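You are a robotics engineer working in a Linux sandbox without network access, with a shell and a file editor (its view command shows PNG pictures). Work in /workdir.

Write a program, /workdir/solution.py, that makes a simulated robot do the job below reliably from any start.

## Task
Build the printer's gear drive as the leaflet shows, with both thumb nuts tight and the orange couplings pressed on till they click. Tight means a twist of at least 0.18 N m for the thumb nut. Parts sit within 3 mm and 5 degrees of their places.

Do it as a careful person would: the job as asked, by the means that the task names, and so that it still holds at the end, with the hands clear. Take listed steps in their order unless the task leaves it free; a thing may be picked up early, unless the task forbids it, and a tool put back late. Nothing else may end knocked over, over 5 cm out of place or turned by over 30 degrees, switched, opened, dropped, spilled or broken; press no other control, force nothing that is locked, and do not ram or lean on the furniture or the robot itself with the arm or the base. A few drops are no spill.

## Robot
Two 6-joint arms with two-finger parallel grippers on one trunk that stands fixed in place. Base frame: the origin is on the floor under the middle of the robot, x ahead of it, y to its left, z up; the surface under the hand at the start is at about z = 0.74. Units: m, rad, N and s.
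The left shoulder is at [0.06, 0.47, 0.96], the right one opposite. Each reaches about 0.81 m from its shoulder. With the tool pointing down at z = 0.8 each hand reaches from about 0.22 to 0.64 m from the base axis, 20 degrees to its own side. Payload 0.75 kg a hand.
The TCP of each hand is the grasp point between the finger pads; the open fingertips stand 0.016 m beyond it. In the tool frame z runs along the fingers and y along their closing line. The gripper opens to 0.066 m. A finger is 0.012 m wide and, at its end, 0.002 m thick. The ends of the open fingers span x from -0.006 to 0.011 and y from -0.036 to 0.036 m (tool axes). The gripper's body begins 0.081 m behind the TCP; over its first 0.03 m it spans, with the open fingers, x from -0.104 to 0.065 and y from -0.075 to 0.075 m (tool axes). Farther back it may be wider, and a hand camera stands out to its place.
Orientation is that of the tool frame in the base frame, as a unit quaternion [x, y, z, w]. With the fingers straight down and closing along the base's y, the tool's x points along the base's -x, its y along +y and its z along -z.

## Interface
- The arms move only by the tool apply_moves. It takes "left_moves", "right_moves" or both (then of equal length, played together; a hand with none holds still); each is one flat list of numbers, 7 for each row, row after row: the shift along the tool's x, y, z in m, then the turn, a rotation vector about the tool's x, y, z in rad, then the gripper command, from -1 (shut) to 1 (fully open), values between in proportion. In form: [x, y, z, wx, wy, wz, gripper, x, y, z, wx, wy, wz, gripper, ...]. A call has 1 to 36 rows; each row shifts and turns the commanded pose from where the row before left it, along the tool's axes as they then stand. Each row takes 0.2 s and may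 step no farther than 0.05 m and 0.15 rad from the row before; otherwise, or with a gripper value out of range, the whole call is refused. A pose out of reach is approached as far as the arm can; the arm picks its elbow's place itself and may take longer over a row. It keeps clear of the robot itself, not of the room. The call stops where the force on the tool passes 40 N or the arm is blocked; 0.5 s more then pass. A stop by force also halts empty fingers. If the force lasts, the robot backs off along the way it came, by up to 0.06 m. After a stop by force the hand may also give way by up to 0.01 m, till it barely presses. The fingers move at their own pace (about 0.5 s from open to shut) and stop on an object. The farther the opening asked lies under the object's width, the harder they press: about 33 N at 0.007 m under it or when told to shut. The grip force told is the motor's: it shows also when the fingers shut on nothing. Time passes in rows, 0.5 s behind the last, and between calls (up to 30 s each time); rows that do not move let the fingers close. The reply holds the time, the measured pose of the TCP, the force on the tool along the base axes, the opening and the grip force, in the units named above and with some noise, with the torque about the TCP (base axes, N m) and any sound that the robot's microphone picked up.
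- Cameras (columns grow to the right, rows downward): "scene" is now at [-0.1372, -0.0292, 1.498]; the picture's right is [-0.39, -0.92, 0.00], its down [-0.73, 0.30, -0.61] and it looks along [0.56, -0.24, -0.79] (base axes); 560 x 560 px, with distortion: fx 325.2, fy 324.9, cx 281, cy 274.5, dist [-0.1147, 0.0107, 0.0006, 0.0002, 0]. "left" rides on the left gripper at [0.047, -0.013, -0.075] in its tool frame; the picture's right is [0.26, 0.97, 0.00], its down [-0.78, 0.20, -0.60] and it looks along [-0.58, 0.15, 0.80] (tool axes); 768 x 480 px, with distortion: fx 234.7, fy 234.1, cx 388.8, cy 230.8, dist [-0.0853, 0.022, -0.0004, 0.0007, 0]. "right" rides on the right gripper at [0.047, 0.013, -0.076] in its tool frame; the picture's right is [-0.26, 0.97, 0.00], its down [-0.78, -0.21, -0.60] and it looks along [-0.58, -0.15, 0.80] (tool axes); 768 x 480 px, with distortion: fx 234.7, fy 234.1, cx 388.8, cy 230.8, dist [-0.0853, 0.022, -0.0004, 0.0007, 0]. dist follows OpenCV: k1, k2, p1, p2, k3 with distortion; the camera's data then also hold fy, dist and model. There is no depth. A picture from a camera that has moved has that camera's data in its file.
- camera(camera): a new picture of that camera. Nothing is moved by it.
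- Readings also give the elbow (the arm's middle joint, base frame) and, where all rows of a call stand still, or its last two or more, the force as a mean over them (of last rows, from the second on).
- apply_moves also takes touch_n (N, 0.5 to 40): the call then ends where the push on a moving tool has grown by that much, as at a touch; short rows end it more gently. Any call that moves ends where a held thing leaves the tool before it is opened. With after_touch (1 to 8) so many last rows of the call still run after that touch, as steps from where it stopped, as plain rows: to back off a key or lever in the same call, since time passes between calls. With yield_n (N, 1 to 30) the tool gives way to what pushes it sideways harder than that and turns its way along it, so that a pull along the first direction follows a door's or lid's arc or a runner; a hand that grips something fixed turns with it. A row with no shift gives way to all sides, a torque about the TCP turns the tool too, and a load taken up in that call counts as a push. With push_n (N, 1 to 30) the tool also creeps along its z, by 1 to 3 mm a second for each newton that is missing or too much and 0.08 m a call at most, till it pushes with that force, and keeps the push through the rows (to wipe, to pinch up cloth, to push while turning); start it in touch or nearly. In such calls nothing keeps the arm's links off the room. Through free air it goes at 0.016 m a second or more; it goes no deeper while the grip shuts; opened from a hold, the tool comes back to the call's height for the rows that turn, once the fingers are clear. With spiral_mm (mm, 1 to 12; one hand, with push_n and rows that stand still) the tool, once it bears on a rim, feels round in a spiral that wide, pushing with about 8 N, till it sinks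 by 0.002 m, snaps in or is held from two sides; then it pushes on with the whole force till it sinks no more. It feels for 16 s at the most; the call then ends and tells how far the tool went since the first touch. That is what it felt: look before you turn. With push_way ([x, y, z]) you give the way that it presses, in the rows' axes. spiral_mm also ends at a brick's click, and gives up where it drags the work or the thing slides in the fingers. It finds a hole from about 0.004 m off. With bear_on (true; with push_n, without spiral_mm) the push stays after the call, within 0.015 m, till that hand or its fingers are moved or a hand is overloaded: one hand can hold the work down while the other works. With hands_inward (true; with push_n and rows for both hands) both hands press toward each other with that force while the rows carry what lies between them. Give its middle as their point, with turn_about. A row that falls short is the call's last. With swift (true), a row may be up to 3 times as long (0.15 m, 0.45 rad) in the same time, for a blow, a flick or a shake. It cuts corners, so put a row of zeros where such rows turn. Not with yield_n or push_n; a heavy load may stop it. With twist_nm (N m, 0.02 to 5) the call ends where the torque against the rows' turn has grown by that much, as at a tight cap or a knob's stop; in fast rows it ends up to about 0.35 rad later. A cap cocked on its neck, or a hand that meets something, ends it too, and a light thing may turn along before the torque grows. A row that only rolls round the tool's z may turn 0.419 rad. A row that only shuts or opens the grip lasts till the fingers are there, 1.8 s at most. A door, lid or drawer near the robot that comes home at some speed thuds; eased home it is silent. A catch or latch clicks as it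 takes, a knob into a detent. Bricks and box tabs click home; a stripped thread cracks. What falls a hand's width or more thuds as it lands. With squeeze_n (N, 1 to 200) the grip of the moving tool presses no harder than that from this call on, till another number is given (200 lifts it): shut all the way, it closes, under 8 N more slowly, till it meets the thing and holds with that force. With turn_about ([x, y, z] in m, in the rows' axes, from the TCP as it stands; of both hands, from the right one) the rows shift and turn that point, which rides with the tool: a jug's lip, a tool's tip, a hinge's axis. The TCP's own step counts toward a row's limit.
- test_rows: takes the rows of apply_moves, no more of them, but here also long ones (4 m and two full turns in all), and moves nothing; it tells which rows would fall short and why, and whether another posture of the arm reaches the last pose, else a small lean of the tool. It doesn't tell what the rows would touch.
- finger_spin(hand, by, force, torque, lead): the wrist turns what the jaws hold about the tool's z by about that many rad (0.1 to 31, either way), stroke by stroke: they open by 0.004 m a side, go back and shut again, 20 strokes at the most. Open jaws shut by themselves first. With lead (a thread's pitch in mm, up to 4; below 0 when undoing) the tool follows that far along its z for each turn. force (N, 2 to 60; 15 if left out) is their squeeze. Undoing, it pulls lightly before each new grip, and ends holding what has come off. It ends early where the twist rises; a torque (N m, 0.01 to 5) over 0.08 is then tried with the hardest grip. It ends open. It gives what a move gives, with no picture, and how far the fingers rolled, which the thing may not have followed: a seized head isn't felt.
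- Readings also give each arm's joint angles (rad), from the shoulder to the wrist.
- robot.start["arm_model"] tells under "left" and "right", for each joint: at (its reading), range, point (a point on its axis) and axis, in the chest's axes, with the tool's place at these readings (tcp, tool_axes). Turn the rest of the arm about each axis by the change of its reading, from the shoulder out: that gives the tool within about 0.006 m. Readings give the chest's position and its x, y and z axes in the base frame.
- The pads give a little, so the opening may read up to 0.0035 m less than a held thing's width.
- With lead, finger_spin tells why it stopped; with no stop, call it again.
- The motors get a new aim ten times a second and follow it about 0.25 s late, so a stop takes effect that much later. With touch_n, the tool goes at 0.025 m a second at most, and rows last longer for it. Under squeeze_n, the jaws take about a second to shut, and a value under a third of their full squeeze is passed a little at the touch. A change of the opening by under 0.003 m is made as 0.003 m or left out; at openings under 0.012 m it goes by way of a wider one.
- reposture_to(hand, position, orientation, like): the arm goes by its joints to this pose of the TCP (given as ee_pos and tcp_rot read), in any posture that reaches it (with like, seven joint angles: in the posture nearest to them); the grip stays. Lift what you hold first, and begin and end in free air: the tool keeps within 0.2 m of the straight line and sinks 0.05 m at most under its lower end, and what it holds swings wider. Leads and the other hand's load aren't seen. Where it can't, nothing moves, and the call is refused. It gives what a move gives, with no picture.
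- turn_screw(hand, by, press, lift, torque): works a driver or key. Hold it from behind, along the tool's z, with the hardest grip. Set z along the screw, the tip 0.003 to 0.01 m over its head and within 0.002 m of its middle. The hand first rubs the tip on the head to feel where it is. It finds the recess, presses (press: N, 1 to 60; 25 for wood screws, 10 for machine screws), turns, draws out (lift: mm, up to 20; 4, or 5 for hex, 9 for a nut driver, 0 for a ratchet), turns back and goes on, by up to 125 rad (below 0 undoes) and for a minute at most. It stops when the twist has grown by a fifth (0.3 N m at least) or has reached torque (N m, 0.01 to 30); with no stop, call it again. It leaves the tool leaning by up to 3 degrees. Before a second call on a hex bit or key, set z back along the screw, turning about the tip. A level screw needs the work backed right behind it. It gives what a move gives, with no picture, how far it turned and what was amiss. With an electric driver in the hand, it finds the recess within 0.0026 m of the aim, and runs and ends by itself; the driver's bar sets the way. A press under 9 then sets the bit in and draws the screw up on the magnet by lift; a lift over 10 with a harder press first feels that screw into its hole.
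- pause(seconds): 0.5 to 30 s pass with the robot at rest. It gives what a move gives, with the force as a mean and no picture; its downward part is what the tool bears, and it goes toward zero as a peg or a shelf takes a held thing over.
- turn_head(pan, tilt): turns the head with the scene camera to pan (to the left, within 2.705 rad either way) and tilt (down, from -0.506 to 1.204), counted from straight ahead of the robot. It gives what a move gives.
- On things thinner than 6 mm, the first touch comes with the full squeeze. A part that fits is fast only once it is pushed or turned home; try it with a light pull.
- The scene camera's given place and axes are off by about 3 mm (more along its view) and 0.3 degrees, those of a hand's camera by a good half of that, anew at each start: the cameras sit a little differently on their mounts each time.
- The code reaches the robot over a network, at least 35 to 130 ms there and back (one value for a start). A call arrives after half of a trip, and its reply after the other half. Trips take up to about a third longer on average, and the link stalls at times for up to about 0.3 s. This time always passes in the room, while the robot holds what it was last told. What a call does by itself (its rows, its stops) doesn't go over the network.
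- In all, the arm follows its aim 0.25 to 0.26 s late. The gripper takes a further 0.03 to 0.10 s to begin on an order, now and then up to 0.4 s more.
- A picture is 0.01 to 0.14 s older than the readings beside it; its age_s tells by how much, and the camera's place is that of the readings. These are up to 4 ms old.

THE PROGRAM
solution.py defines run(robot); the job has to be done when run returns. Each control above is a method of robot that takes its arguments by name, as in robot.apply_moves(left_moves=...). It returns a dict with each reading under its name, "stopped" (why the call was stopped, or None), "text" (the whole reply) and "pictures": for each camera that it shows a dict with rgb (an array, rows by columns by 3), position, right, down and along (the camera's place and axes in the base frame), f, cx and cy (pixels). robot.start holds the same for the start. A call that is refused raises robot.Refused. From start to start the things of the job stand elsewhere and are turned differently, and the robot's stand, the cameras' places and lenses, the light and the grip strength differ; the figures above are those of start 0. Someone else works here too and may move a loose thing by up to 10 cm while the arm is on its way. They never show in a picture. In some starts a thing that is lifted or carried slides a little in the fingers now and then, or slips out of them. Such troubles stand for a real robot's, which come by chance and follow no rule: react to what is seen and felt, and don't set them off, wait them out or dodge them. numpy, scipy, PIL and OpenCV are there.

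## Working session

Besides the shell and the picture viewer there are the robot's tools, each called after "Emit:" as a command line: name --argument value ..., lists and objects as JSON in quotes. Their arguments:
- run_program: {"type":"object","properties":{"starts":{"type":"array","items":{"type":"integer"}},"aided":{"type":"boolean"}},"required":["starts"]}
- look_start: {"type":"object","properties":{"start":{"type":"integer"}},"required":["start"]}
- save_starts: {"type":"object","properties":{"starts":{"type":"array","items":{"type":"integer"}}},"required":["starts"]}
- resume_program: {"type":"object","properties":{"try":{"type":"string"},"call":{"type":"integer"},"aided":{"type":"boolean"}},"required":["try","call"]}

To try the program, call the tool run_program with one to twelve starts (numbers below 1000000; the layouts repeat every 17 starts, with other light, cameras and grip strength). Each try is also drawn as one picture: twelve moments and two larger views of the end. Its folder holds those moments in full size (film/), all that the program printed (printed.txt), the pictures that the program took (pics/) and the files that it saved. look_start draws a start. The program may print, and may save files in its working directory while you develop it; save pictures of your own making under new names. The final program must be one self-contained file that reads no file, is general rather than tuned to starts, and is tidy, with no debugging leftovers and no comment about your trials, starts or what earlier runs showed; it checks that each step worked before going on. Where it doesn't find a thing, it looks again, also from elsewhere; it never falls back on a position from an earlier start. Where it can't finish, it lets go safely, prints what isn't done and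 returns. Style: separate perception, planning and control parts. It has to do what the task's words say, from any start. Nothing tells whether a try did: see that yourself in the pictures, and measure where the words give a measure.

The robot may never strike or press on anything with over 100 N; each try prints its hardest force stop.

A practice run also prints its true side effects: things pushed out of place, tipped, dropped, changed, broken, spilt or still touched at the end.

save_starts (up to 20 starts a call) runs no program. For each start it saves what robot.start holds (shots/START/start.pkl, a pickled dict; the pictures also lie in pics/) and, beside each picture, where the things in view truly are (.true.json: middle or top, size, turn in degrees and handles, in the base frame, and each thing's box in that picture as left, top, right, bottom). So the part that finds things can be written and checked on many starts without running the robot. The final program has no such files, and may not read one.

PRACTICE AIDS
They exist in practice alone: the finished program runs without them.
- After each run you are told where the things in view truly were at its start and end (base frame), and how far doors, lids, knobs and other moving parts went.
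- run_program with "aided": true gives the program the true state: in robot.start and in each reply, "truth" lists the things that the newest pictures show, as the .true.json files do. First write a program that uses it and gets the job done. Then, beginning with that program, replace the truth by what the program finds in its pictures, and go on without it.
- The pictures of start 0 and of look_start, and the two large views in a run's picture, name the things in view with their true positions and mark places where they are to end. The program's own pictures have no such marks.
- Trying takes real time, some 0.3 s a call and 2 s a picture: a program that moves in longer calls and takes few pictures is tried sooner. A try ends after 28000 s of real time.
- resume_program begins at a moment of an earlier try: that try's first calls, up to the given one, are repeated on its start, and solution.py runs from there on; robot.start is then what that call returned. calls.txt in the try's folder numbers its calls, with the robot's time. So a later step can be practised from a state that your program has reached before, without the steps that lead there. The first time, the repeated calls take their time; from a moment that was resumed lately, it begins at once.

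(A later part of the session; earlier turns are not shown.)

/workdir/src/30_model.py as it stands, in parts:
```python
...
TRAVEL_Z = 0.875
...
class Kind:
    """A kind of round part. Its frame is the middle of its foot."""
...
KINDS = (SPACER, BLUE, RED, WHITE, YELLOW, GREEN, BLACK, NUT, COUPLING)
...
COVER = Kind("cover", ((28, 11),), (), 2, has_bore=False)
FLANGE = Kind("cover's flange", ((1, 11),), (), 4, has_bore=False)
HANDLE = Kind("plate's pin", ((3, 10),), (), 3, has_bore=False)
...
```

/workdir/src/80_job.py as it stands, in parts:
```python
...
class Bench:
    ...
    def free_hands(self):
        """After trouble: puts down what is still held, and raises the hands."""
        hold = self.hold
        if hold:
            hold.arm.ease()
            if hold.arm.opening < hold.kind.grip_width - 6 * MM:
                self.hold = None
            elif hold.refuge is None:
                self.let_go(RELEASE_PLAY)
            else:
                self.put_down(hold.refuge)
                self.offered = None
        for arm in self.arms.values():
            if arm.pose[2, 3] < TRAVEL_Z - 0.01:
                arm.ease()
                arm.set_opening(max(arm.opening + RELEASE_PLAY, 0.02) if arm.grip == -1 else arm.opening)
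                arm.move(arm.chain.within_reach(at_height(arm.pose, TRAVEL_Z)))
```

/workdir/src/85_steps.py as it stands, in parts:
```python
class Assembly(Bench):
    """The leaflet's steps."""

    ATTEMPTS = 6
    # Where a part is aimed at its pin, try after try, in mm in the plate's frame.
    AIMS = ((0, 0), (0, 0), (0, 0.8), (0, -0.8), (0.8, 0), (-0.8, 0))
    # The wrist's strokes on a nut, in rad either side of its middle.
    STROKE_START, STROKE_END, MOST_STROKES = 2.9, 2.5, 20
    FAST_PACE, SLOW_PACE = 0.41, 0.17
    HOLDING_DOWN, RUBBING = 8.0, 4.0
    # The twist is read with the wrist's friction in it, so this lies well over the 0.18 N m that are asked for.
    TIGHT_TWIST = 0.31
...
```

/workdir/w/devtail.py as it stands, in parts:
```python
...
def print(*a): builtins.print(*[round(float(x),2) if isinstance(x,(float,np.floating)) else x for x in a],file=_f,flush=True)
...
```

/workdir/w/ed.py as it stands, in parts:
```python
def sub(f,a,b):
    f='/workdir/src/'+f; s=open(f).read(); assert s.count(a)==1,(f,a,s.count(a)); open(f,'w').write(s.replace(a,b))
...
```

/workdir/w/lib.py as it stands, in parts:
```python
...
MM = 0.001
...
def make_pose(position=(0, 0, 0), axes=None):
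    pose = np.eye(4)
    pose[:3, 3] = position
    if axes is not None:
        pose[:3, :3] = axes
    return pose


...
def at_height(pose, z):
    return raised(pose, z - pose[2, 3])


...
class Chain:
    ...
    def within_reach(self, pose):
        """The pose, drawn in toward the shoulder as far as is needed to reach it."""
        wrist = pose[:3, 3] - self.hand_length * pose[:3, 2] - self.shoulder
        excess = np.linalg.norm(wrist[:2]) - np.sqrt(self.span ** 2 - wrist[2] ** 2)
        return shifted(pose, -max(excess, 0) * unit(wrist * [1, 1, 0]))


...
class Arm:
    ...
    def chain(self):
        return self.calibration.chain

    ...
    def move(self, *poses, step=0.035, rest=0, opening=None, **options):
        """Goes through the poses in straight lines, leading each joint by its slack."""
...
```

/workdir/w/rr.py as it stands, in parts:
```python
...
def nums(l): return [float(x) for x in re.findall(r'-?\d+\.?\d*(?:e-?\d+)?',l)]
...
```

```bash
cd /workdir; sed -n '396,412p;686,704p' runs/033_start502/out.txt | cut -c1-220; grep -n -A14 "take cover" runs/030_start315/out.txt | head -24 | cut -c1-200;  sed -n '1087,1089p;1108,1113p' runs/033_start509/out.txt | cut -c1-200; grep -E "^ (pick|put)|^   put" runs/033_start509/out.txt | tail -9
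```

```text
   down -31.0 [ -0.12   0.32 -31.09] [2.1 2.9 6.6]
   # 564
   plate 218 218 [-0.04 -0.21  0.07 -2.33  1.02  0.22]
   seat [ 0.25  0.03 -0.79] 0.26 3.45
MARK 564
cover 661.1
 take cover right [ 244. -144.] CoverGrip(turn=0, edge=1, lean=np.float64(0.0), sway=np.float64(0.0)) 661.1
   # 566
   cover 136 139 [ 0.17 -0.15  0.   -0.   -0.01 12.68]
   # 568
   cover 113 123 [-0.04 -0.02  0.   -0.   -0.01  0.46]
   at [-0.14  0.3   0.42  0.54  0.48 -0.46] [0.  1.2 0.6]
   shut 1.4
cover: the right arm stopped in row 2 (right hand): the held thing left the tool; the commanded pose is now the measured one
TROUBLE 674.5
   put [ 270.88 -144.81] [ 0.63 -2.17 -0.93] [1.  4.  3.1] 0.0
   # 591
   nip -2.6 0.35 24.2 [ 6.6  7.7 13. ]
   # 1010
   plate 221 267 [ 1.24 -2.27 -0.22 -2.67 -0.96 15.21]
   seat [ 0.42 -0.55 -0.21] 0.51 6.29
MARK 1010
right thumb nut 1300.5
 pick right thumb nut [184.87  55.09] 177.04 39.0 5.32 1300.5
   # 1012
   locate 0 43 64 24 24 0.81 3.15 [0. 0.] [ 1.79 -1.56] [ 0.18 -0.21 -0.6 ]
   at [ 0.29  0.19 -0.38  0.91  0.96  2.15] [-3.  -6.3  1.3]
right thumb nut: INJECTED in set_opening<close_on<pick_up<bring_near<fetch<screw_on<screw_on_next
TROUBLE 1315.2
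right thumb nut: the right arm did not follow its aim
TROUBLE 1318.7
right thumb nut: the right arm did not follow its aim
TROUBLE 1321.8
right thumb nut: the right arm did not follow its aim
TROUBLE 1324.9
   # 1035
315: take cover right [ 244. -144.] CoverGrip(turn=0, edge=1, lean=np.float64(0.0), sway=np.float64(0.0)) 471.5
316-   # 418
317-   cover 144 148 [-0.14  1.1   0.   -0.   -0.01  9.62]
318-   # 420
319-   cover 116 125 [-0.15 -0.03  0.   -0.   -0.01  0.14]
320-   at [ 1.04  0.92  1.27  6.93 -2.92  2.03] [-1.2 -2.1  2.3]
321-   shut 1.5
322-   put [ 297.22 -300.66] [ 0.47  0.17 -0.48] [1.6 0.5 3.4] 1.5
323: take cover right [ 270.5  -298.71] CoverGrip(turn=3.141592653589793, edge=0, lean=0.0, sway=0.0) 497.3
324-   # 442
325-   cover 152 153 [-0.19 -2.49  0.   -0.    0.01 -1.79]
326-   # 444
327-   cover 138 141 [-0.12 -0.13  0.   -0.    0.02  0.21]
328-   at [0.32 0.36 0.32 2.95 0.07 0.34] [-2.7 -2.6  3.3]
329-   shut 55.8
330-   # 452
331-   cover 136 141 [ 1.31 -1.34  0.15 -1.31  0.75 -2.28]
332-   # 455
333-   cover 132 141 [-0.06 -0.08 -5.61 -1.25  1.39 -2.93]
334-   plate 48 48 [-0.23 -0.02  0.07 -0.01  0.09 -0.53]
335-   # 457
336-   cover 132 141 [ 0.01  0.05  0.08 -1.36 -0.01  0.49]
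337-   devplate 47 49 [ 0.11  0.26 -0.05  0.09 -0.17 -0.16]
coupling of the green gear: INJECTED in move<travel<check_spot<bring_near<fetch<press_on
TROUBLE 2110.5
   put [293.88 214.04] [-0.57  0.93 -0.97] [-2.8  2.2  4.9] 18.4
layout [ 515.18 -231.51] -62.88 cover None 1 parts, least weight 0.46 mat [ 0.24 -0.78  0.73  0.42]
coupling of the green gear 2181.2
 pick left orange coupling [291.78 217.3 ] -47.07 0.0 41.54 2151.4
   # 1645
coupling of the green gear: the orange coupling is not where it was seen
TROUBLE 2184.6
 pick left orange coupling [291.78 217.3 ] -47.07 0.0 41.54 2151.4
 pick left orange coupling [300.69 138.08] -53.69 0.0 46.93 2206.3
   put [282.5   46.71] [ 0.2   0.05 -0.6 ] [ 3.2 -5.8 -2.2] 18.7
 pick right orange coupling [279.85  50.08] 67.3 0.0 21.97 2241.3
   put [280.42  53.33] [-0.11  0.65  0.28] [ -7.7 -16.5   4.5] 18.7
 pick right orange coupling [278.52  50.13] 67.43 0.0 20.63 2351.9
   put [281.44  54.89] [-0.42 -0.56 -0.87] [0.7 1.3 3.2] 18.7
 pick right orange coupling [279.07  49.51] 67.35 0.0 21.19 2449.0
 pick right orange coupling [280.84  47.63] 67.11 0.0 22.99 2519.8
```

```bash
cd /workdir/w; cat > e1.py <<'E'
from ed import *
sub('30_model.py','''FLANGE = Kind("cover's flange", ((1, 11),), (), 4, has_bore=False)''','''FLANGE = Kind("cover's flange", ((1, 11),), (), 2.5, has_bore=False)''')
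sub('80_job.py','''                arm.move(arm.chain.within_reach(at_height(arm.pose, TRAVEL_Z)))''','''                backed = arm.pose @ make_pose((0, 0, -40 * MM))
                arm.move(*(arm.chain.within_reach(pose) for pose in (backed, at_height(backed, TRAVEL_Z))))''')
sub('85_steps.py','ATTEMPTS = 6','ATTEMPTS = 8')
E
python3 e1.py; cat > mg.py <<'E'
from rr import *
from collections import defaultdict
D=defaultdict(list)
for p in sys.argv[1:]:
  for d in sorted(glob.glob(f'/workdir/runs/{p}_*/out.txt')):
    n=d.split('/')[3].replace('_start',':'); kind='';step='';c=0
    for l in open(d):
        if l.startswith('   #'): c=int(l.split()[1]); continue
        x=nums(l); w=f'{n}@{c}'
        if l.startswith(' pick'): kind=[k.name for k in KINDS if k.name in l][0]
        elif l.startswith('   hold'): D['hold sup '+kind].append((x[0]/max(x[1],1),w))
        elif l.startswith('   locate'):
            D['loc bore'].append((x[3]/max(x[4],1),w+kind)); D['loc inl'].append((x[1],w+kind)); D['loc filled'].append((x[5],w+kind)); D['loc -tint'].append((-x[6],w+kind))
        elif l.startswith('   plate'): D['plate inl'].append((x[0],w)); D['plate sup'].append((x[0]/max(x[1],1),w))
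        elif l.startswith('   cover'): D['cover inl'].append((x[0],w)); D['cover sup'].append((x[0]/max(x[1],1),w))
        elif l.startswith('   seat'): D['seat '+kind].append((abs(x[-1]-x[-2]),w))
        elif l.startswith('layout'): D['weight'].append((float(l.split('least weight')[1].split()[0]),w))
        elif l.startswith('   bush'): D['bush'].append((x[0]/x[1],w))
for k in sorted(D): v=sorted(D[k]); print(k,len(v),'med %.2f'%v[len(v)//2][0],' '.join('%.2f(%s)'%a for a in v[:3]))
E
python3 mg.py 026 027 030 033
```

```text
bush 95 med 1.00 1.00(026:300@636) 1.00(026:300@763) 1.00(026:302@506)
cover inl 300 med 137.00 19.00(027:409@452) 29.00(027:409@503) 36.00(026:315@558)
cover sup 300 med 0.95 0.13(027:409@452) 0.21(027:409@503) 0.71(027:401@575)
hold sup black gear 46 med 0.94 0.78(026:306@500) 0.81(033:510@445) 0.85(026:302@360)
hold sup blue gear 42 med 0.95 0.87(030:503@241) 0.88(027:411@218) 0.90(026:308@211)
hold sup brass spacer 91 med 0.94 0.38(033:508@311) 0.89(026:309@334) 0.89(027:404@60)
hold sup green gear 50 med 0.95 0.05(026:306@364) 0.12(027:408@398) 0.83(027:405@420)
hold sup orange coupling 84 med 0.80 0.56(027:401@822) 0.57(027:401@883) 0.62(027:409@897)
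hold sup red gear 44 med 0.95 0.79(027:412@347) 0.87(026:309@408) 0.87(026:315@249)
hold sup thumb nut 90 med 1.00 0.29(030:508@559) 0.38(026:314@585) 0.58(026:314@467)
hold sup white gear 45 med 0.95 0.83(026:315@302) 0.83(033:506@264) 0.86(030:510@263)
hold sup yellow gear 90 med 0.95 0.37(027:402@320) 0.83(030:510@306) 0.83(030:510@318)
loc -tint 864 med -0.65 -3.22(030:315@569thumb nut) -3.15(033:502@1012thumb nut) -2.99(030:502@625thumb nut)
loc bore 864 med 1.00 0.77(027:403@876orange coupling) 0.81(027:402@936orange coupling) 0.81(027:405@751orange coupling)
loc filled 864 med 0.96 0.71(026:312@626thumb nut) 0.73(027:403@708thumb nut) 0.77(026:318@651thumb nut)
loc inl 864 med 52.00 20.00(026:312@374yellow gear) 21.00(026:318@415yellow gear) 23.00(026:309@567yellow gear)
plate inl 1595 med 189.00 44.00(027:409@568) 45.00(026:315@645) 45.00(027:402@560)
plate sup 1595 med 0.98 0.36(026:316@120) 0.60(030:506@656) 0.61(033:508@895)
seat black gear 6 med 3.19 2.47(033:506@416) 2.70(033:504@838) 3.06(033:508@850)
seat blue gear 6 med 2.98 1.55(033:506@197) 2.55(033:504@295) 2.59(033:509@214)
seat brass spacer 12 med 5.05 3.20(033:506@78) 3.72(033:506@131) 3.93(033:504@211)
seat green gear 6 med 4.86 3.73(033:506@387) 4.39(033:504@749) 4.44(033:510@434)
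seat orange coupling 3 med 10.37 10.23(033:509@1586) 10.37(033:510@1246) 10.43(033:510@1367)
seat red gear 6 med 10.70 8.62(033:506@224) 9.93(033:504@326) 10.47(033:502@195)
seat thumb nut 28 med 5.71 3.59(033:506@656) 3.82(033:506@608) 3.86(033:506@715)
seat yellow gear 12 med 6.16 5.37(033:506@361) 5.87(033:502@445) 5.87(033:509@377)
weight 161 med 0.46 0.00(026:303@766) 0.00(027:401@381) 0.00(027:401@422)
```

```bash
cd /workdir/w; python3 t7.py a.png 030_start506:656 033_start508:895,311 026_start314:585 026_start312:626 027_start403:708; cat t7.py; python3 - <<'E'
from rr import *
import re
v=[]
for d in glob.glob('/workdir/runs/0[23]*/out.txt'):
    if int(d.split('/')[3][:3])<26: continue
    c=0
    for l in open(d):
        if l.startswith('   #'): c=int(l.split()[1])
        if l.startswith('   plate'): x=nums(l); v.append((round(x[0]/max(x[1],1),2),d.split('/')[3],c,x[0],x[1]))
print(sorted(v)[:22])
E
```

```text
from rr import *
ims=[]
for a in sys.argv[2:]:
    n,cs=a.split(':'); r=Run(n)
    for c in cs.split(','):
        im=cv2.imread(r.files[int(c)]); cv2.putText(im,f'{r.n}:{c}',(4,18),0,.6,(0,0,255),2); ims.append(im)
k=2; ims+=[ims[0]*0]*(-len(ims)%k)
cv2.imwrite(sys.argv[1],np.vstack([np.hstack(ims[i:i+k]) for i in range(0,len(ims),k)]))
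[(0.36, '026_start316', 120, 100.0, 275.0), (0.6, '030_start506', 656, 80.0, 133.0), (0.61, '027_start404', 634, 82.0, 134.0), (0.61, '033_start508', 895, 153.0, 251.0), (0.62, '027_start410', 777, 80.0, 130.0), (0.62, '030_start502', 538, 156.0, 253.0), (0.62, '030_start505', 576, 153.0, 247.0), (0.63, '030_start315', 485, 153.0, 243.0), (0.64, '032_start505', 1122, 153.0, 239.0), (0.65, '033_start504', 1103, 119.0, 182.0), (0.66, '026_start308', 477, 164.0, 248.0), (0.66, '030_start503', 519, 154.0, 232.0), (0.66, '032_start503', 1092, 117.0, 176.0), (0.66, '033_start502', 822, 153.0, 231.0), (0.67, '026_start303', 608, 161.0, 242.0), (0.68, '026_start315', 689, 164.0, 240.0), (0.68, '027_start411', 600, 153.0, 226.0), (0.68, '027_start412', 722, 170.0, 250.0), (0.68, '030_start501', 462, 152.0, 223.0), (0.68, '033_start509', 1681, 168.0, 248.0), (0.69, '030_start508', 703, 190.0, 276.0), (0.69, '032_start503', 828, 157.0, 226.0)]
```

View /workdir/w/a.png

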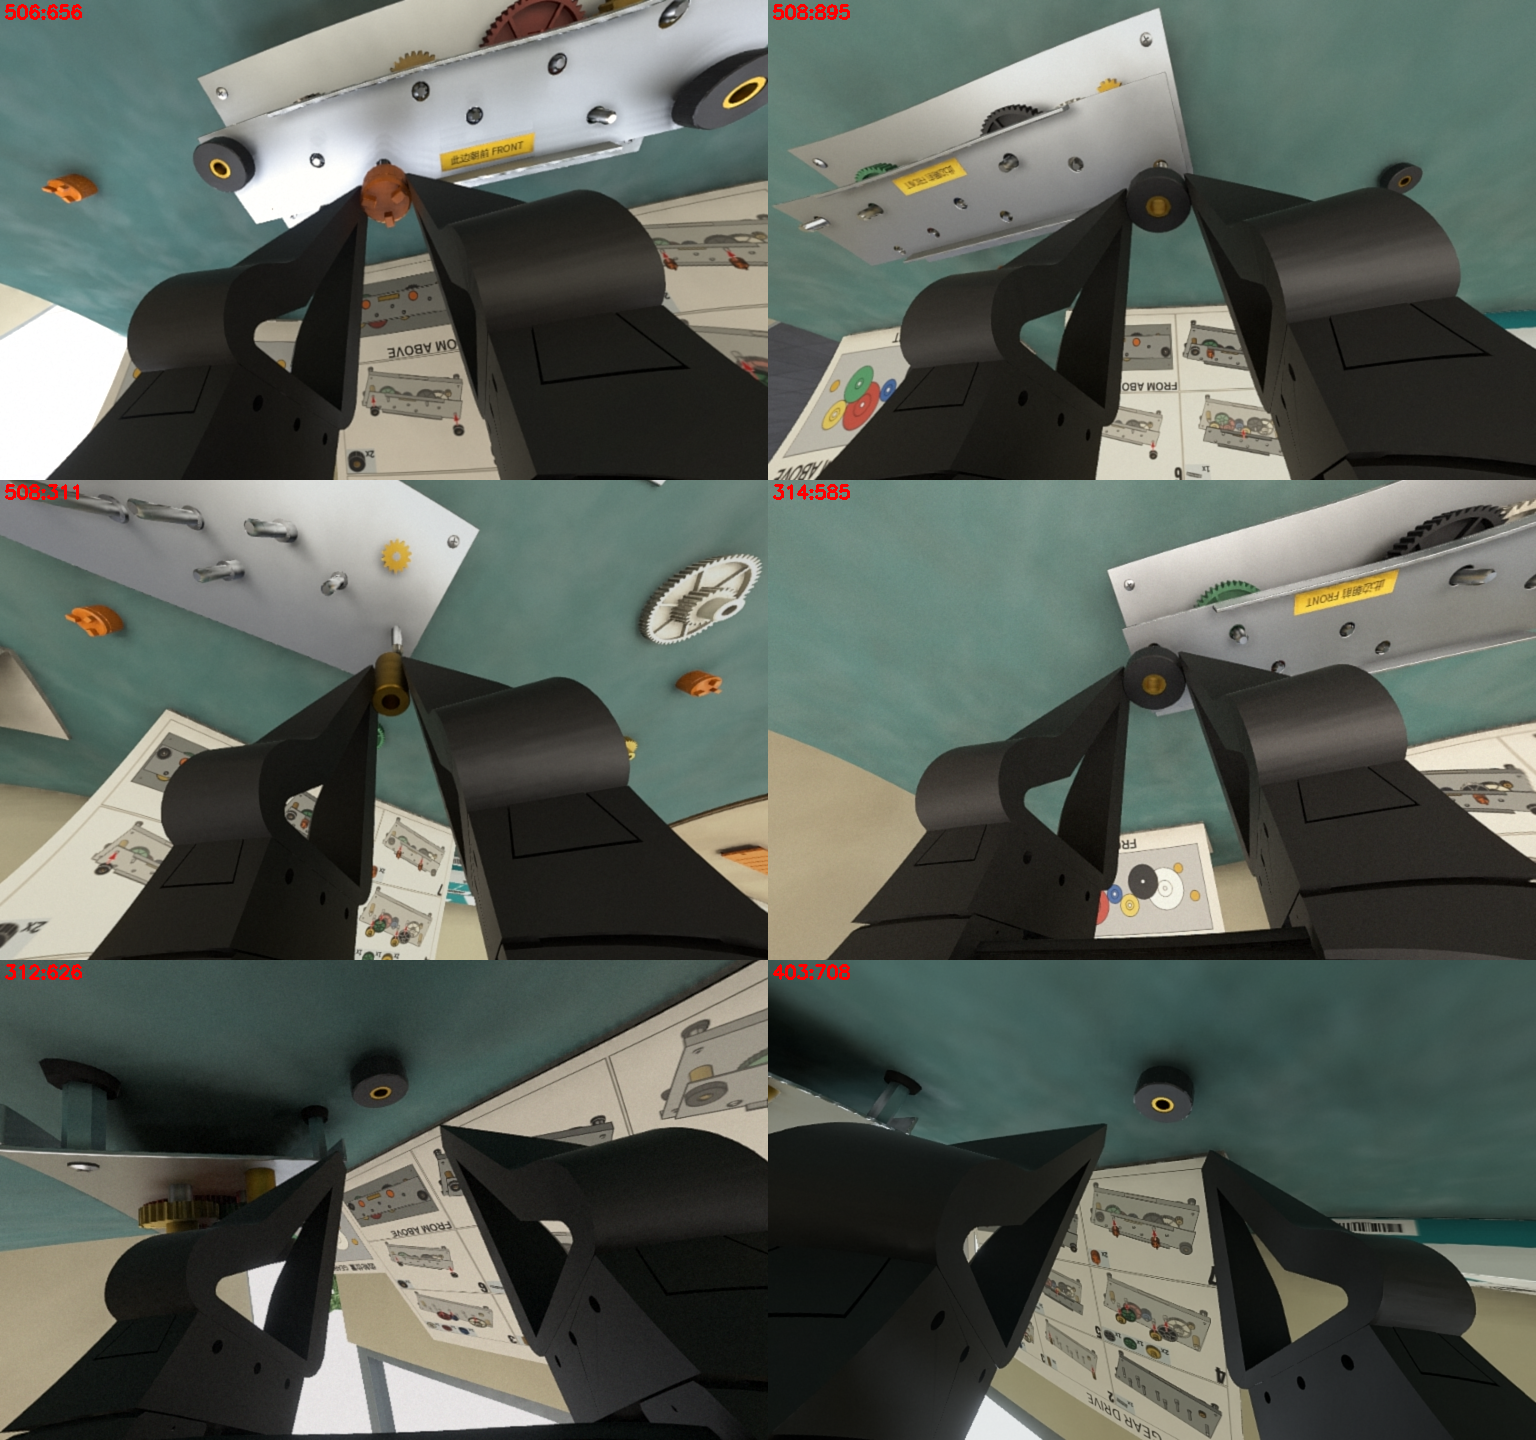

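```bash
cd /workdir; ls; wc -l src/*; grep -n "0\.6\b\|0\.65" src/80_job* src/85_steps* | head -30
```

```text
pics
runs
shots
solution.py
src
src_019
src_022
src_026
src_027
src_030
start0
w
    22 src/10_head.py
   169 src/20_geometry.py
   133 src/30_model.py
   224 src/40_view.py
    96 src/42_sheets.py
    85 src/45_calibration.py
   258 src/50_parts.py
   116 src/55_layout.py
    39 src/60_plan.py
   303 src/62_grasps.py
   221 src/70_arm.py
   306 src/80_job.py
   430 src/85_steps.py
  2402 total
src/80_job.py:121:        if fit.inliers < 30 or fit.support < 0.6:
src/85_steps.py:227:                if height < 18 * MM and np.linalg.norm(hold.offset_from(seat)[:2]) < 0.6 * MM:
```

```bash
cd /workdir; cat src/80_job*
```

```text
# =============================================================================
# The job
# =============================================================================

@dataclass
class Hold:
    """What a hand holds: its kind, its pose in the tool's frame, and the hand's lean to it.

    The refuge is a pose of the tool at which it can be put down. Without one it is let go where it is."""
    arm: Arm
    kind: Kind
    pose: np.ndarray
    refuge: np.ndarray
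    lean: float = 0.0

    def tool_at(self, frame, heading):
        """The tool's pose that puts a round part at the frame, with the camera facing the heading."""
        natural = make_pose(axes=hand_axes(heading, self.lean)) @ self.pose
        return frame @ level_pose(0, 0, 0, yaw_of(natural) - yaw_of(frame)) @ inverse(self.pose)

    def offset_from(self, frame):
        """Where the held thing is, in the frame."""
        return self.arm.offset(self.pose[:3, 3], frame)

    def lower(self, frame, level):
        return self.arm.lower(self.pose[:3, 3], frame, level)


class Bench:
    """Looks the table over, and takes up and puts down what stands on it."""

    BEARING_FORCE = 9.0

    def __init__(self, robot):
        self.arms = {side: Arm(robot, side) for side in ("right", "left")}
        self.layout = None
        self.hold = None
        self.just_mapped = False
        self.offered = None  # the seat at which a part may have left the hand

    @property
    def chains(self):
        return {side: arm.chain for side, arm in self.arms.items()}

    def use(self, side):
        """Gives one arm, with the other out of its way."""
        self.arms["left" if side == "right" else "right"].park()
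        return self.arms[side]

    # ---- looking

    def look_from(self, side, poses):
        arm, views = self.use(side), []
        for pose in poses:
            arm.travel(pose, rest=2, opening=FULL_OPENING)
            views.append(arm.look())
        return views

    def first_survey(self, variant):
        """Calibrates both arms on the plate, and maps the table."""
        plate, views = None, []
        for side, arm in self.arms.items():
            wide = self.look_from(side, survey_looks(side, variant))
            calibration = arm.calibration
            calibration.finger_mount, _ = locate_fingers(wide, calibration.told_mount, arm.opening)
            calibration.adopt(calibration.values)
            for some in (wide[:2], wide[:1], wide[1:2], wide):
                plate = find_sheet(some, PLATE_HALF, PLATE_Z) if plate is None else plate
            if plate is None:
                raise Trouble("the plate is not in sight")
            close = self.look_from(side, plate_looks(arm.chain, side, plate))
            found = calibrate(calibration, close + wide)
            if found is None:
                raise Trouble(f"the {side} camera's pictures of the plate do not agree")
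            print('cal', side, calibration.values / DEG, found[:2, 3] / MM, yaw_of(found) / DEG)  # dev
            plate = found if side == "right" else plate
            views += wide + close
        plate = turned_to_mark(views, plate, PINION)
        if plate is None:
            raise Trouble("the plate's pinion is not in sight")
        self.layout = Layout(plate, None, [], [])
        map_mat(self.layout, views, with_cover=True)

    def survey(self, variant):
        """Maps the table anew, as things may have been moved or dropped."""
        if self.layout is None:
            return self.first_survey(variant)
        views = [view for side in ("left", "right") for view in self.look_from(side, survey_looks(side, variant))]
        plate = find_plate(views, self.layout.plate)
        if plate is None:
            raise Trouble("the plate is not in sight")
        self.layout.plate = plate
        for view in self.look_from("right", plate_looks(self.chains["right"], "right", plate)[:2]):
            self.locate_plate(view, roughly_known=True)
            views.append(view)
        map_mat(self.layout, views, with_cover=not self.layout.covered)
        self.just_mapped = True

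    def clutter(self, view):
        """The mask of all that may hide the plate's edges in a picture: what is on it, and what is in the hand."""
        layout, hold = self.layout, self.hold
        things = [(seat.kind, layout.plate @ seat.pose) for seat in layout.filled]
        if layout.covered:
            things.append((COVER, layout.plate @ COVER_SEAT))
        if hold:
            things.append((hold.kind, view.pose @ inverse(hold.arm.calibration.mount) @ hold.pose))
        return view.mask_of([solid for kind, pose in things
                             for solid in (cover_solids(pose) if kind is COVER else stack_solids(kind, pose))], 4)

    def locate_plate(self, view, roughly_known=False):
        """The plate's pose as this picture has it, which is the truest for a hand in this posture."""
        guess, mask = inverse(view.pose) @ self.layout.plate, self.clutter(view)
        if roughly_known:
            fit = fit_plate(view, guess, spread_information([0.02, 0.02, 0.003], [0.02, 0.02, 0.15]),
                            (30, 20, 12, 6, 3, 2, 2), mask)
        else:
            fit = fit_plate(view, guess, spread_information([0.004, 0.004, 0.002], [0.008, 0.008, 0.02]),
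                            (10, 6, 3, 2, 2), mask)
        plate = view.pose @ fit.pose
        print('   plate', fit.inliers, fit.expected, to_twist(inverse(self.layout.plate) @ plate) / MM)  # dev
        if fit.inliers < 30 or fit.support < 0.6:
            raise Trouble("the plate is not where it was")
        self.layout.plate = level_pose(*plate[:2, 3], PLATE_Z, yaw_of(plate))
        return plate

    # ---- taking up and putting down

    @staticmethod
    def close_on(arm, kind, goal, way=UP):
        """Lowers the open fingers to the goal and shuts them on a thing of that kind."""
        for height in (12 * MM, 4 * MM, 0):
            arm.move(shifted(goal, way * height))
            if arm.pose[2, 3] > goal[2, 3] + height + 7 * MM:
                raise Trouble(f"the fingers met something above the {kind.name}")
        opening = arm.opening
        for height in (0, 2.5 * MM):
            arm.settle(shifted(goal, way * height))
            print('   at', pose_error(goal, arm.pose) / MM, arm.force)  # dev
            arm.set_opening(0)
            print('   shut', arm.opening / MM)  # dev
            width = arm.opening + PAD_GIVE
            if abs(width - kind.grip_width) < 2.5 * MM:
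                return
            arm.set_opening(opening)
            if width < kind.grip_width:
                break
        raise Trouble(f"the fingers shut to {width / MM:.0f} mm, which does not fit the {kind.name}")

    def pick_up(self, side, part, stance):
        arm, kind = self.use(side), part.kind
        print(' pick', side, kind.name, part.place / MM, stance.heading / DEG, stance.lean / DEG, stance.clearance / MM, arm.reading['clock'])  # dev
        way = stance.way_out(kind, part.place)
        above = way * (kind.height - kind.tip_height * MM + 25 * MM)
        arm.travel(shifted(stance.on(kind, part.pose[:3, 3]), above), rest=2, opening=kind.grip_width + APPROACH_PLAY)
        place = locate_part(arm.look(), part, self.layout.solids())
        if place is None:
            self.layout.misses.append(part)
            raise Trouble(f"the {kind.name} is not where it was seen")
        part.place = place
        self.close_on(arm, kind, stance.on(kind, part.pose[:3, 3]), way)
        self.hold = Hold(arm, kind, inverse(arm.pose) @ part.pose, arm.pose, stance.lean)
        self.layout.parts.remove(part)
        if side == "right" and stance.lean == 0:
            view = arm.look()
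            outline = fit_silhouette(view, view.off_mat, kind, inverse(view.pose) @ part.pose, (6, 3, 2))
            fit = fit_held(view, kind, outline.pose)
            print('   held', self.hold.pose[:3, 3] / MM, outline.inliers, outline.expected, (arm.calibration.mount @ outline.pose)[:3, 3] / MM, fit.inliers, fit.expected, (arm.calibration.mount @ fit.pose)[:3, 3] / MM)  # dev
            self.hold.pose = arm.calibration.mount @ fit.pose
        self.draw_out(circle(16) * kind.radius)
        arm.move(shifted(arm.pose, above))

    def draw_out(self, rim):
        """Where the held thing lies partly under the plate or the stand, draws it out low over the mat."""
        hold, arm = self.hold, self.hold.arm
        shift = way_into_the_open(self.layout, transform(arm.pose @ hold.pose, rim),
                                  transform(arm.pose, hand_points(arm.opening)))
        if shift.any():
            print('   draw out', shift / MM)  # dev
            hold.refuge = shifted(hold.refuge, shift)
            arm.move(raised(arm.pose, 5 * MM), raised(hold.refuge, 5 * MM), step=0.01)
            arm.settle(raised(hold.refuge, 5 * MM), 2 * MM, 3 * MM)

    def put_down(self, goal):
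        """Lowers what is held, with the tool at the goal, till the mat bears it, and lets go."""
        hold, arm = self.hold, self.hold.arm
        arm.travel(raised(goal, 25 * MM))
        for height in np.array([20, 15, 11, 8, 5, 2.5, 0.5]) * MM:
            arm.move(raised(goal, height))
            if arm.pose[2, 3] > goal[2, 3] + height + 1.5 * MM and arm.force[2] > self.BEARING_FORCE:
                arm.ease()
                break
        print('   put', goal[:2, 3] / MM, pose_error(goal, arm.pose)[:3] / MM, arm.force, arm.opening / MM)  # dev
        if goal is not hold.refuge and arm.pose[2, 3] > goal[2, 3] + 6 * MM:
            raise Trouble(f"the {hold.kind.name} was stopped above the mat")
        stands = arm.pose @ hold.pose
        if hold.kind is FLANGE or hold.kind is COVER:
            self.layout.cover = level_pose(*stands[:2, 3], TABLE_Z + COVER_THICKNESS, yaw_of(stands))
        else:
            self.layout.parts.append(Part(hold.kind, stands[:2, 3], 1.0))
        self.let_go(APPROACH_PLAY)

    def let_go(self, play):
        """Opens the fingers by that play, and raises them clear of what they held."""
        arm, kind, self.hold = self.hold.arm, self.hold.kind, None
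        arm.set_opening(kind.grip_width + play)
        arm.move(raised(arm.pose, kind.height - kind.tip_height * MM + 15 * MM), step=0.02)

    def bring_near(self, part, lane=()):
        """Stands a part where the right hand can take it upright, clear of the plate's lane."""
        transfer = plan_transfer(self.chains, self.layout, part, lane)
        if transfer is None:
            raise Trouble(f"no hand gets at the {part.kind.name}")
        self.pick_up(transfer.side, part, transfer.take)
        if not self.just_mapped:
            self.check_spot(transfer.spot, transfer.put)
        self.put_down(self.hold.tool_at(make_pose(transfer.spot), transfer.put.heading))

    def check_spot(self, spot, stance):
        """Sees that nothing has come to stand where the held part is to be put."""
        hold, arm, layout = self.hold, self.hold.arm, self.layout
        arm.travel(arm.chain.within_reach(spot_look(spot, stance)), rest=2)
        view = arm.look()
        cells = GRID[(np.linalg.norm(GRID - spot[:2], axis=-1) < hold.kind.radius + 10 * MM)
                     & (layout.on_mat(GRID) > 12 * MM)]
        known = layout.solids() + layout.part_solids() + stack_solids(hold.kind, arm.pose @ hold.pose)
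        if not mat_is_bare(view, np.insert(cells, 2, TABLE_Z + 4 * MM, axis=1), known):
            raise Trouble(f"something stands where the {hold.kind.name} was to be put")

    def fetch(self, kind):
        """Takes a part of that kind upright into the right hand."""
        for _ in range(3):
            parts = [part for part in self.layout.parts if part.kind is kind]
            parts = [part for part in parts if part.weight > 0] or parts
            if not parts:
                raise Trouble(f"no {kind.name} is in sight")
            for part in parts:
                stance = upright_stance(self.chains["right"], self.layout, part)
                if stance:
                    return self.pick_up("right", part, stance)
            self.bring_near(max(parts, key=lambda part: fetching_room(self.chains, self.layout, part)))
        raise Trouble(f"the {kind.name} could not be brought within reach")

    @staticmethod
    def locate_cover(view, guess, shift, turn, reaches):
        """The cover's pose in the room, from a picture and a guess that may be off by that shift and turn."""
        fit = fit_cover(view, inverse(view.pose) @ guess, spread_information(shift, turn), reaches)
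        print('   cover', fit.inliers, fit.expected, to_twist(inverse(guess) @ view.pose @ fit.pose) / MM)  # dev
        if fit.inliers < 25 or fit.support < 0.4:
            raise Trouble("the cover is not where it should be")
        return view.pose @ fit.pose

    def take_cover(self, side, grip):
        arm, layout = self.use(side), self.layout
        print(' take cover', side, layout.cover[:2, 3] / MM, grip, arm.reading['clock'])  # dev
        for height, reaches in ((70 * MM, (14, 8, 4, 2, 2)), (25 * MM, (6, 3, 2, 2))):
            arm.travel(raised(grip.on(layout.cover), height), height=0 if height < 0.05 else TRAVEL_Z, rest=2,
                       opening=grip.opening)
            layout.cover = self.locate_cover(arm.look(), layout.cover, [0.01, 0.01, 1e-5], [1e-4, 1e-4, 0.05], reaches)
        self.close_on(arm, grip.kind, grip.on(layout.cover))
        self.hold = Hold(arm, grip.kind, inverse(arm.pose) @ layout.cover, arm.pose)
        layout.cover = None
        if grip.kind is COVER:
            self.check_cover_hold(arm.look(), [0.003, 0.003, 0.001], [0.003, 0.003, 0.03])
        self.draw_out(rectangle_outline(COVER_HALF, 4 * MM)[0])
        arm.move(raised(arm.pose, 30 * MM), step=0.015)

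    def fetch_cover(self):
        """Takes the cover across its flanges into the right hand; if need be, after carrying it into the open."""
        for _ in range(3):
            if self.layout.cover is None:
                raise Trouble("the cover is not in sight")
            grip = fitting_grip(self.chains["right"], self.layout, self.layout.cover)
            if grip:
                return self.take_cover("right", grip)
            transfer = plan_cover_transfer(self.chains, self.layout)
            if transfer is None:
                break
            side, grip, goal = transfer
            self.take_cover(side, grip)
            self.put_down(grip.on(goal))
        raise Trouble("no hand gets at the cover")

    def check_cover_hold(self, view, shift=1.5 * MM, turn=(0.005, 0.02, 0.01)):
        """Sees how the cover lies in the fingers."""
        hold = self.hold
        tool = view.pose @ inverse(hold.arm.calibration.mount)
        hold.pose = inverse(tool) @ self.locate_cover(view, tool @ hold.pose, shift, turn, (6, 3, 2, 2))

    def free_hands(self):
        """After trouble: puts down what is still held, and raises the hands."""
        hold = self.hold
        if hold:
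            hold.arm.ease()
            if hold.arm.opening < hold.kind.grip_width - 6 * MM:
                self.hold = None
            elif hold.refuge is None:
                self.let_go(RELEASE_PLAY)
            else:
                self.put_down(hold.refuge)
                self.offered = None
        for arm in self.arms.values():
            if arm.pose[2, 3] < TRAVEL_Z - 0.01:
                arm.ease()
                arm.set_opening(max(arm.opening + RELEASE_PLAY, 0.02) if arm.grip == -1 else arm.opening)
                backed = arm.pose @ make_pose((0, 0, -40 * MM))
                arm.move(*(arm.chain.within_reach(pose) for pose in (backed, at_height(backed, TRAVEL_Z))))
```

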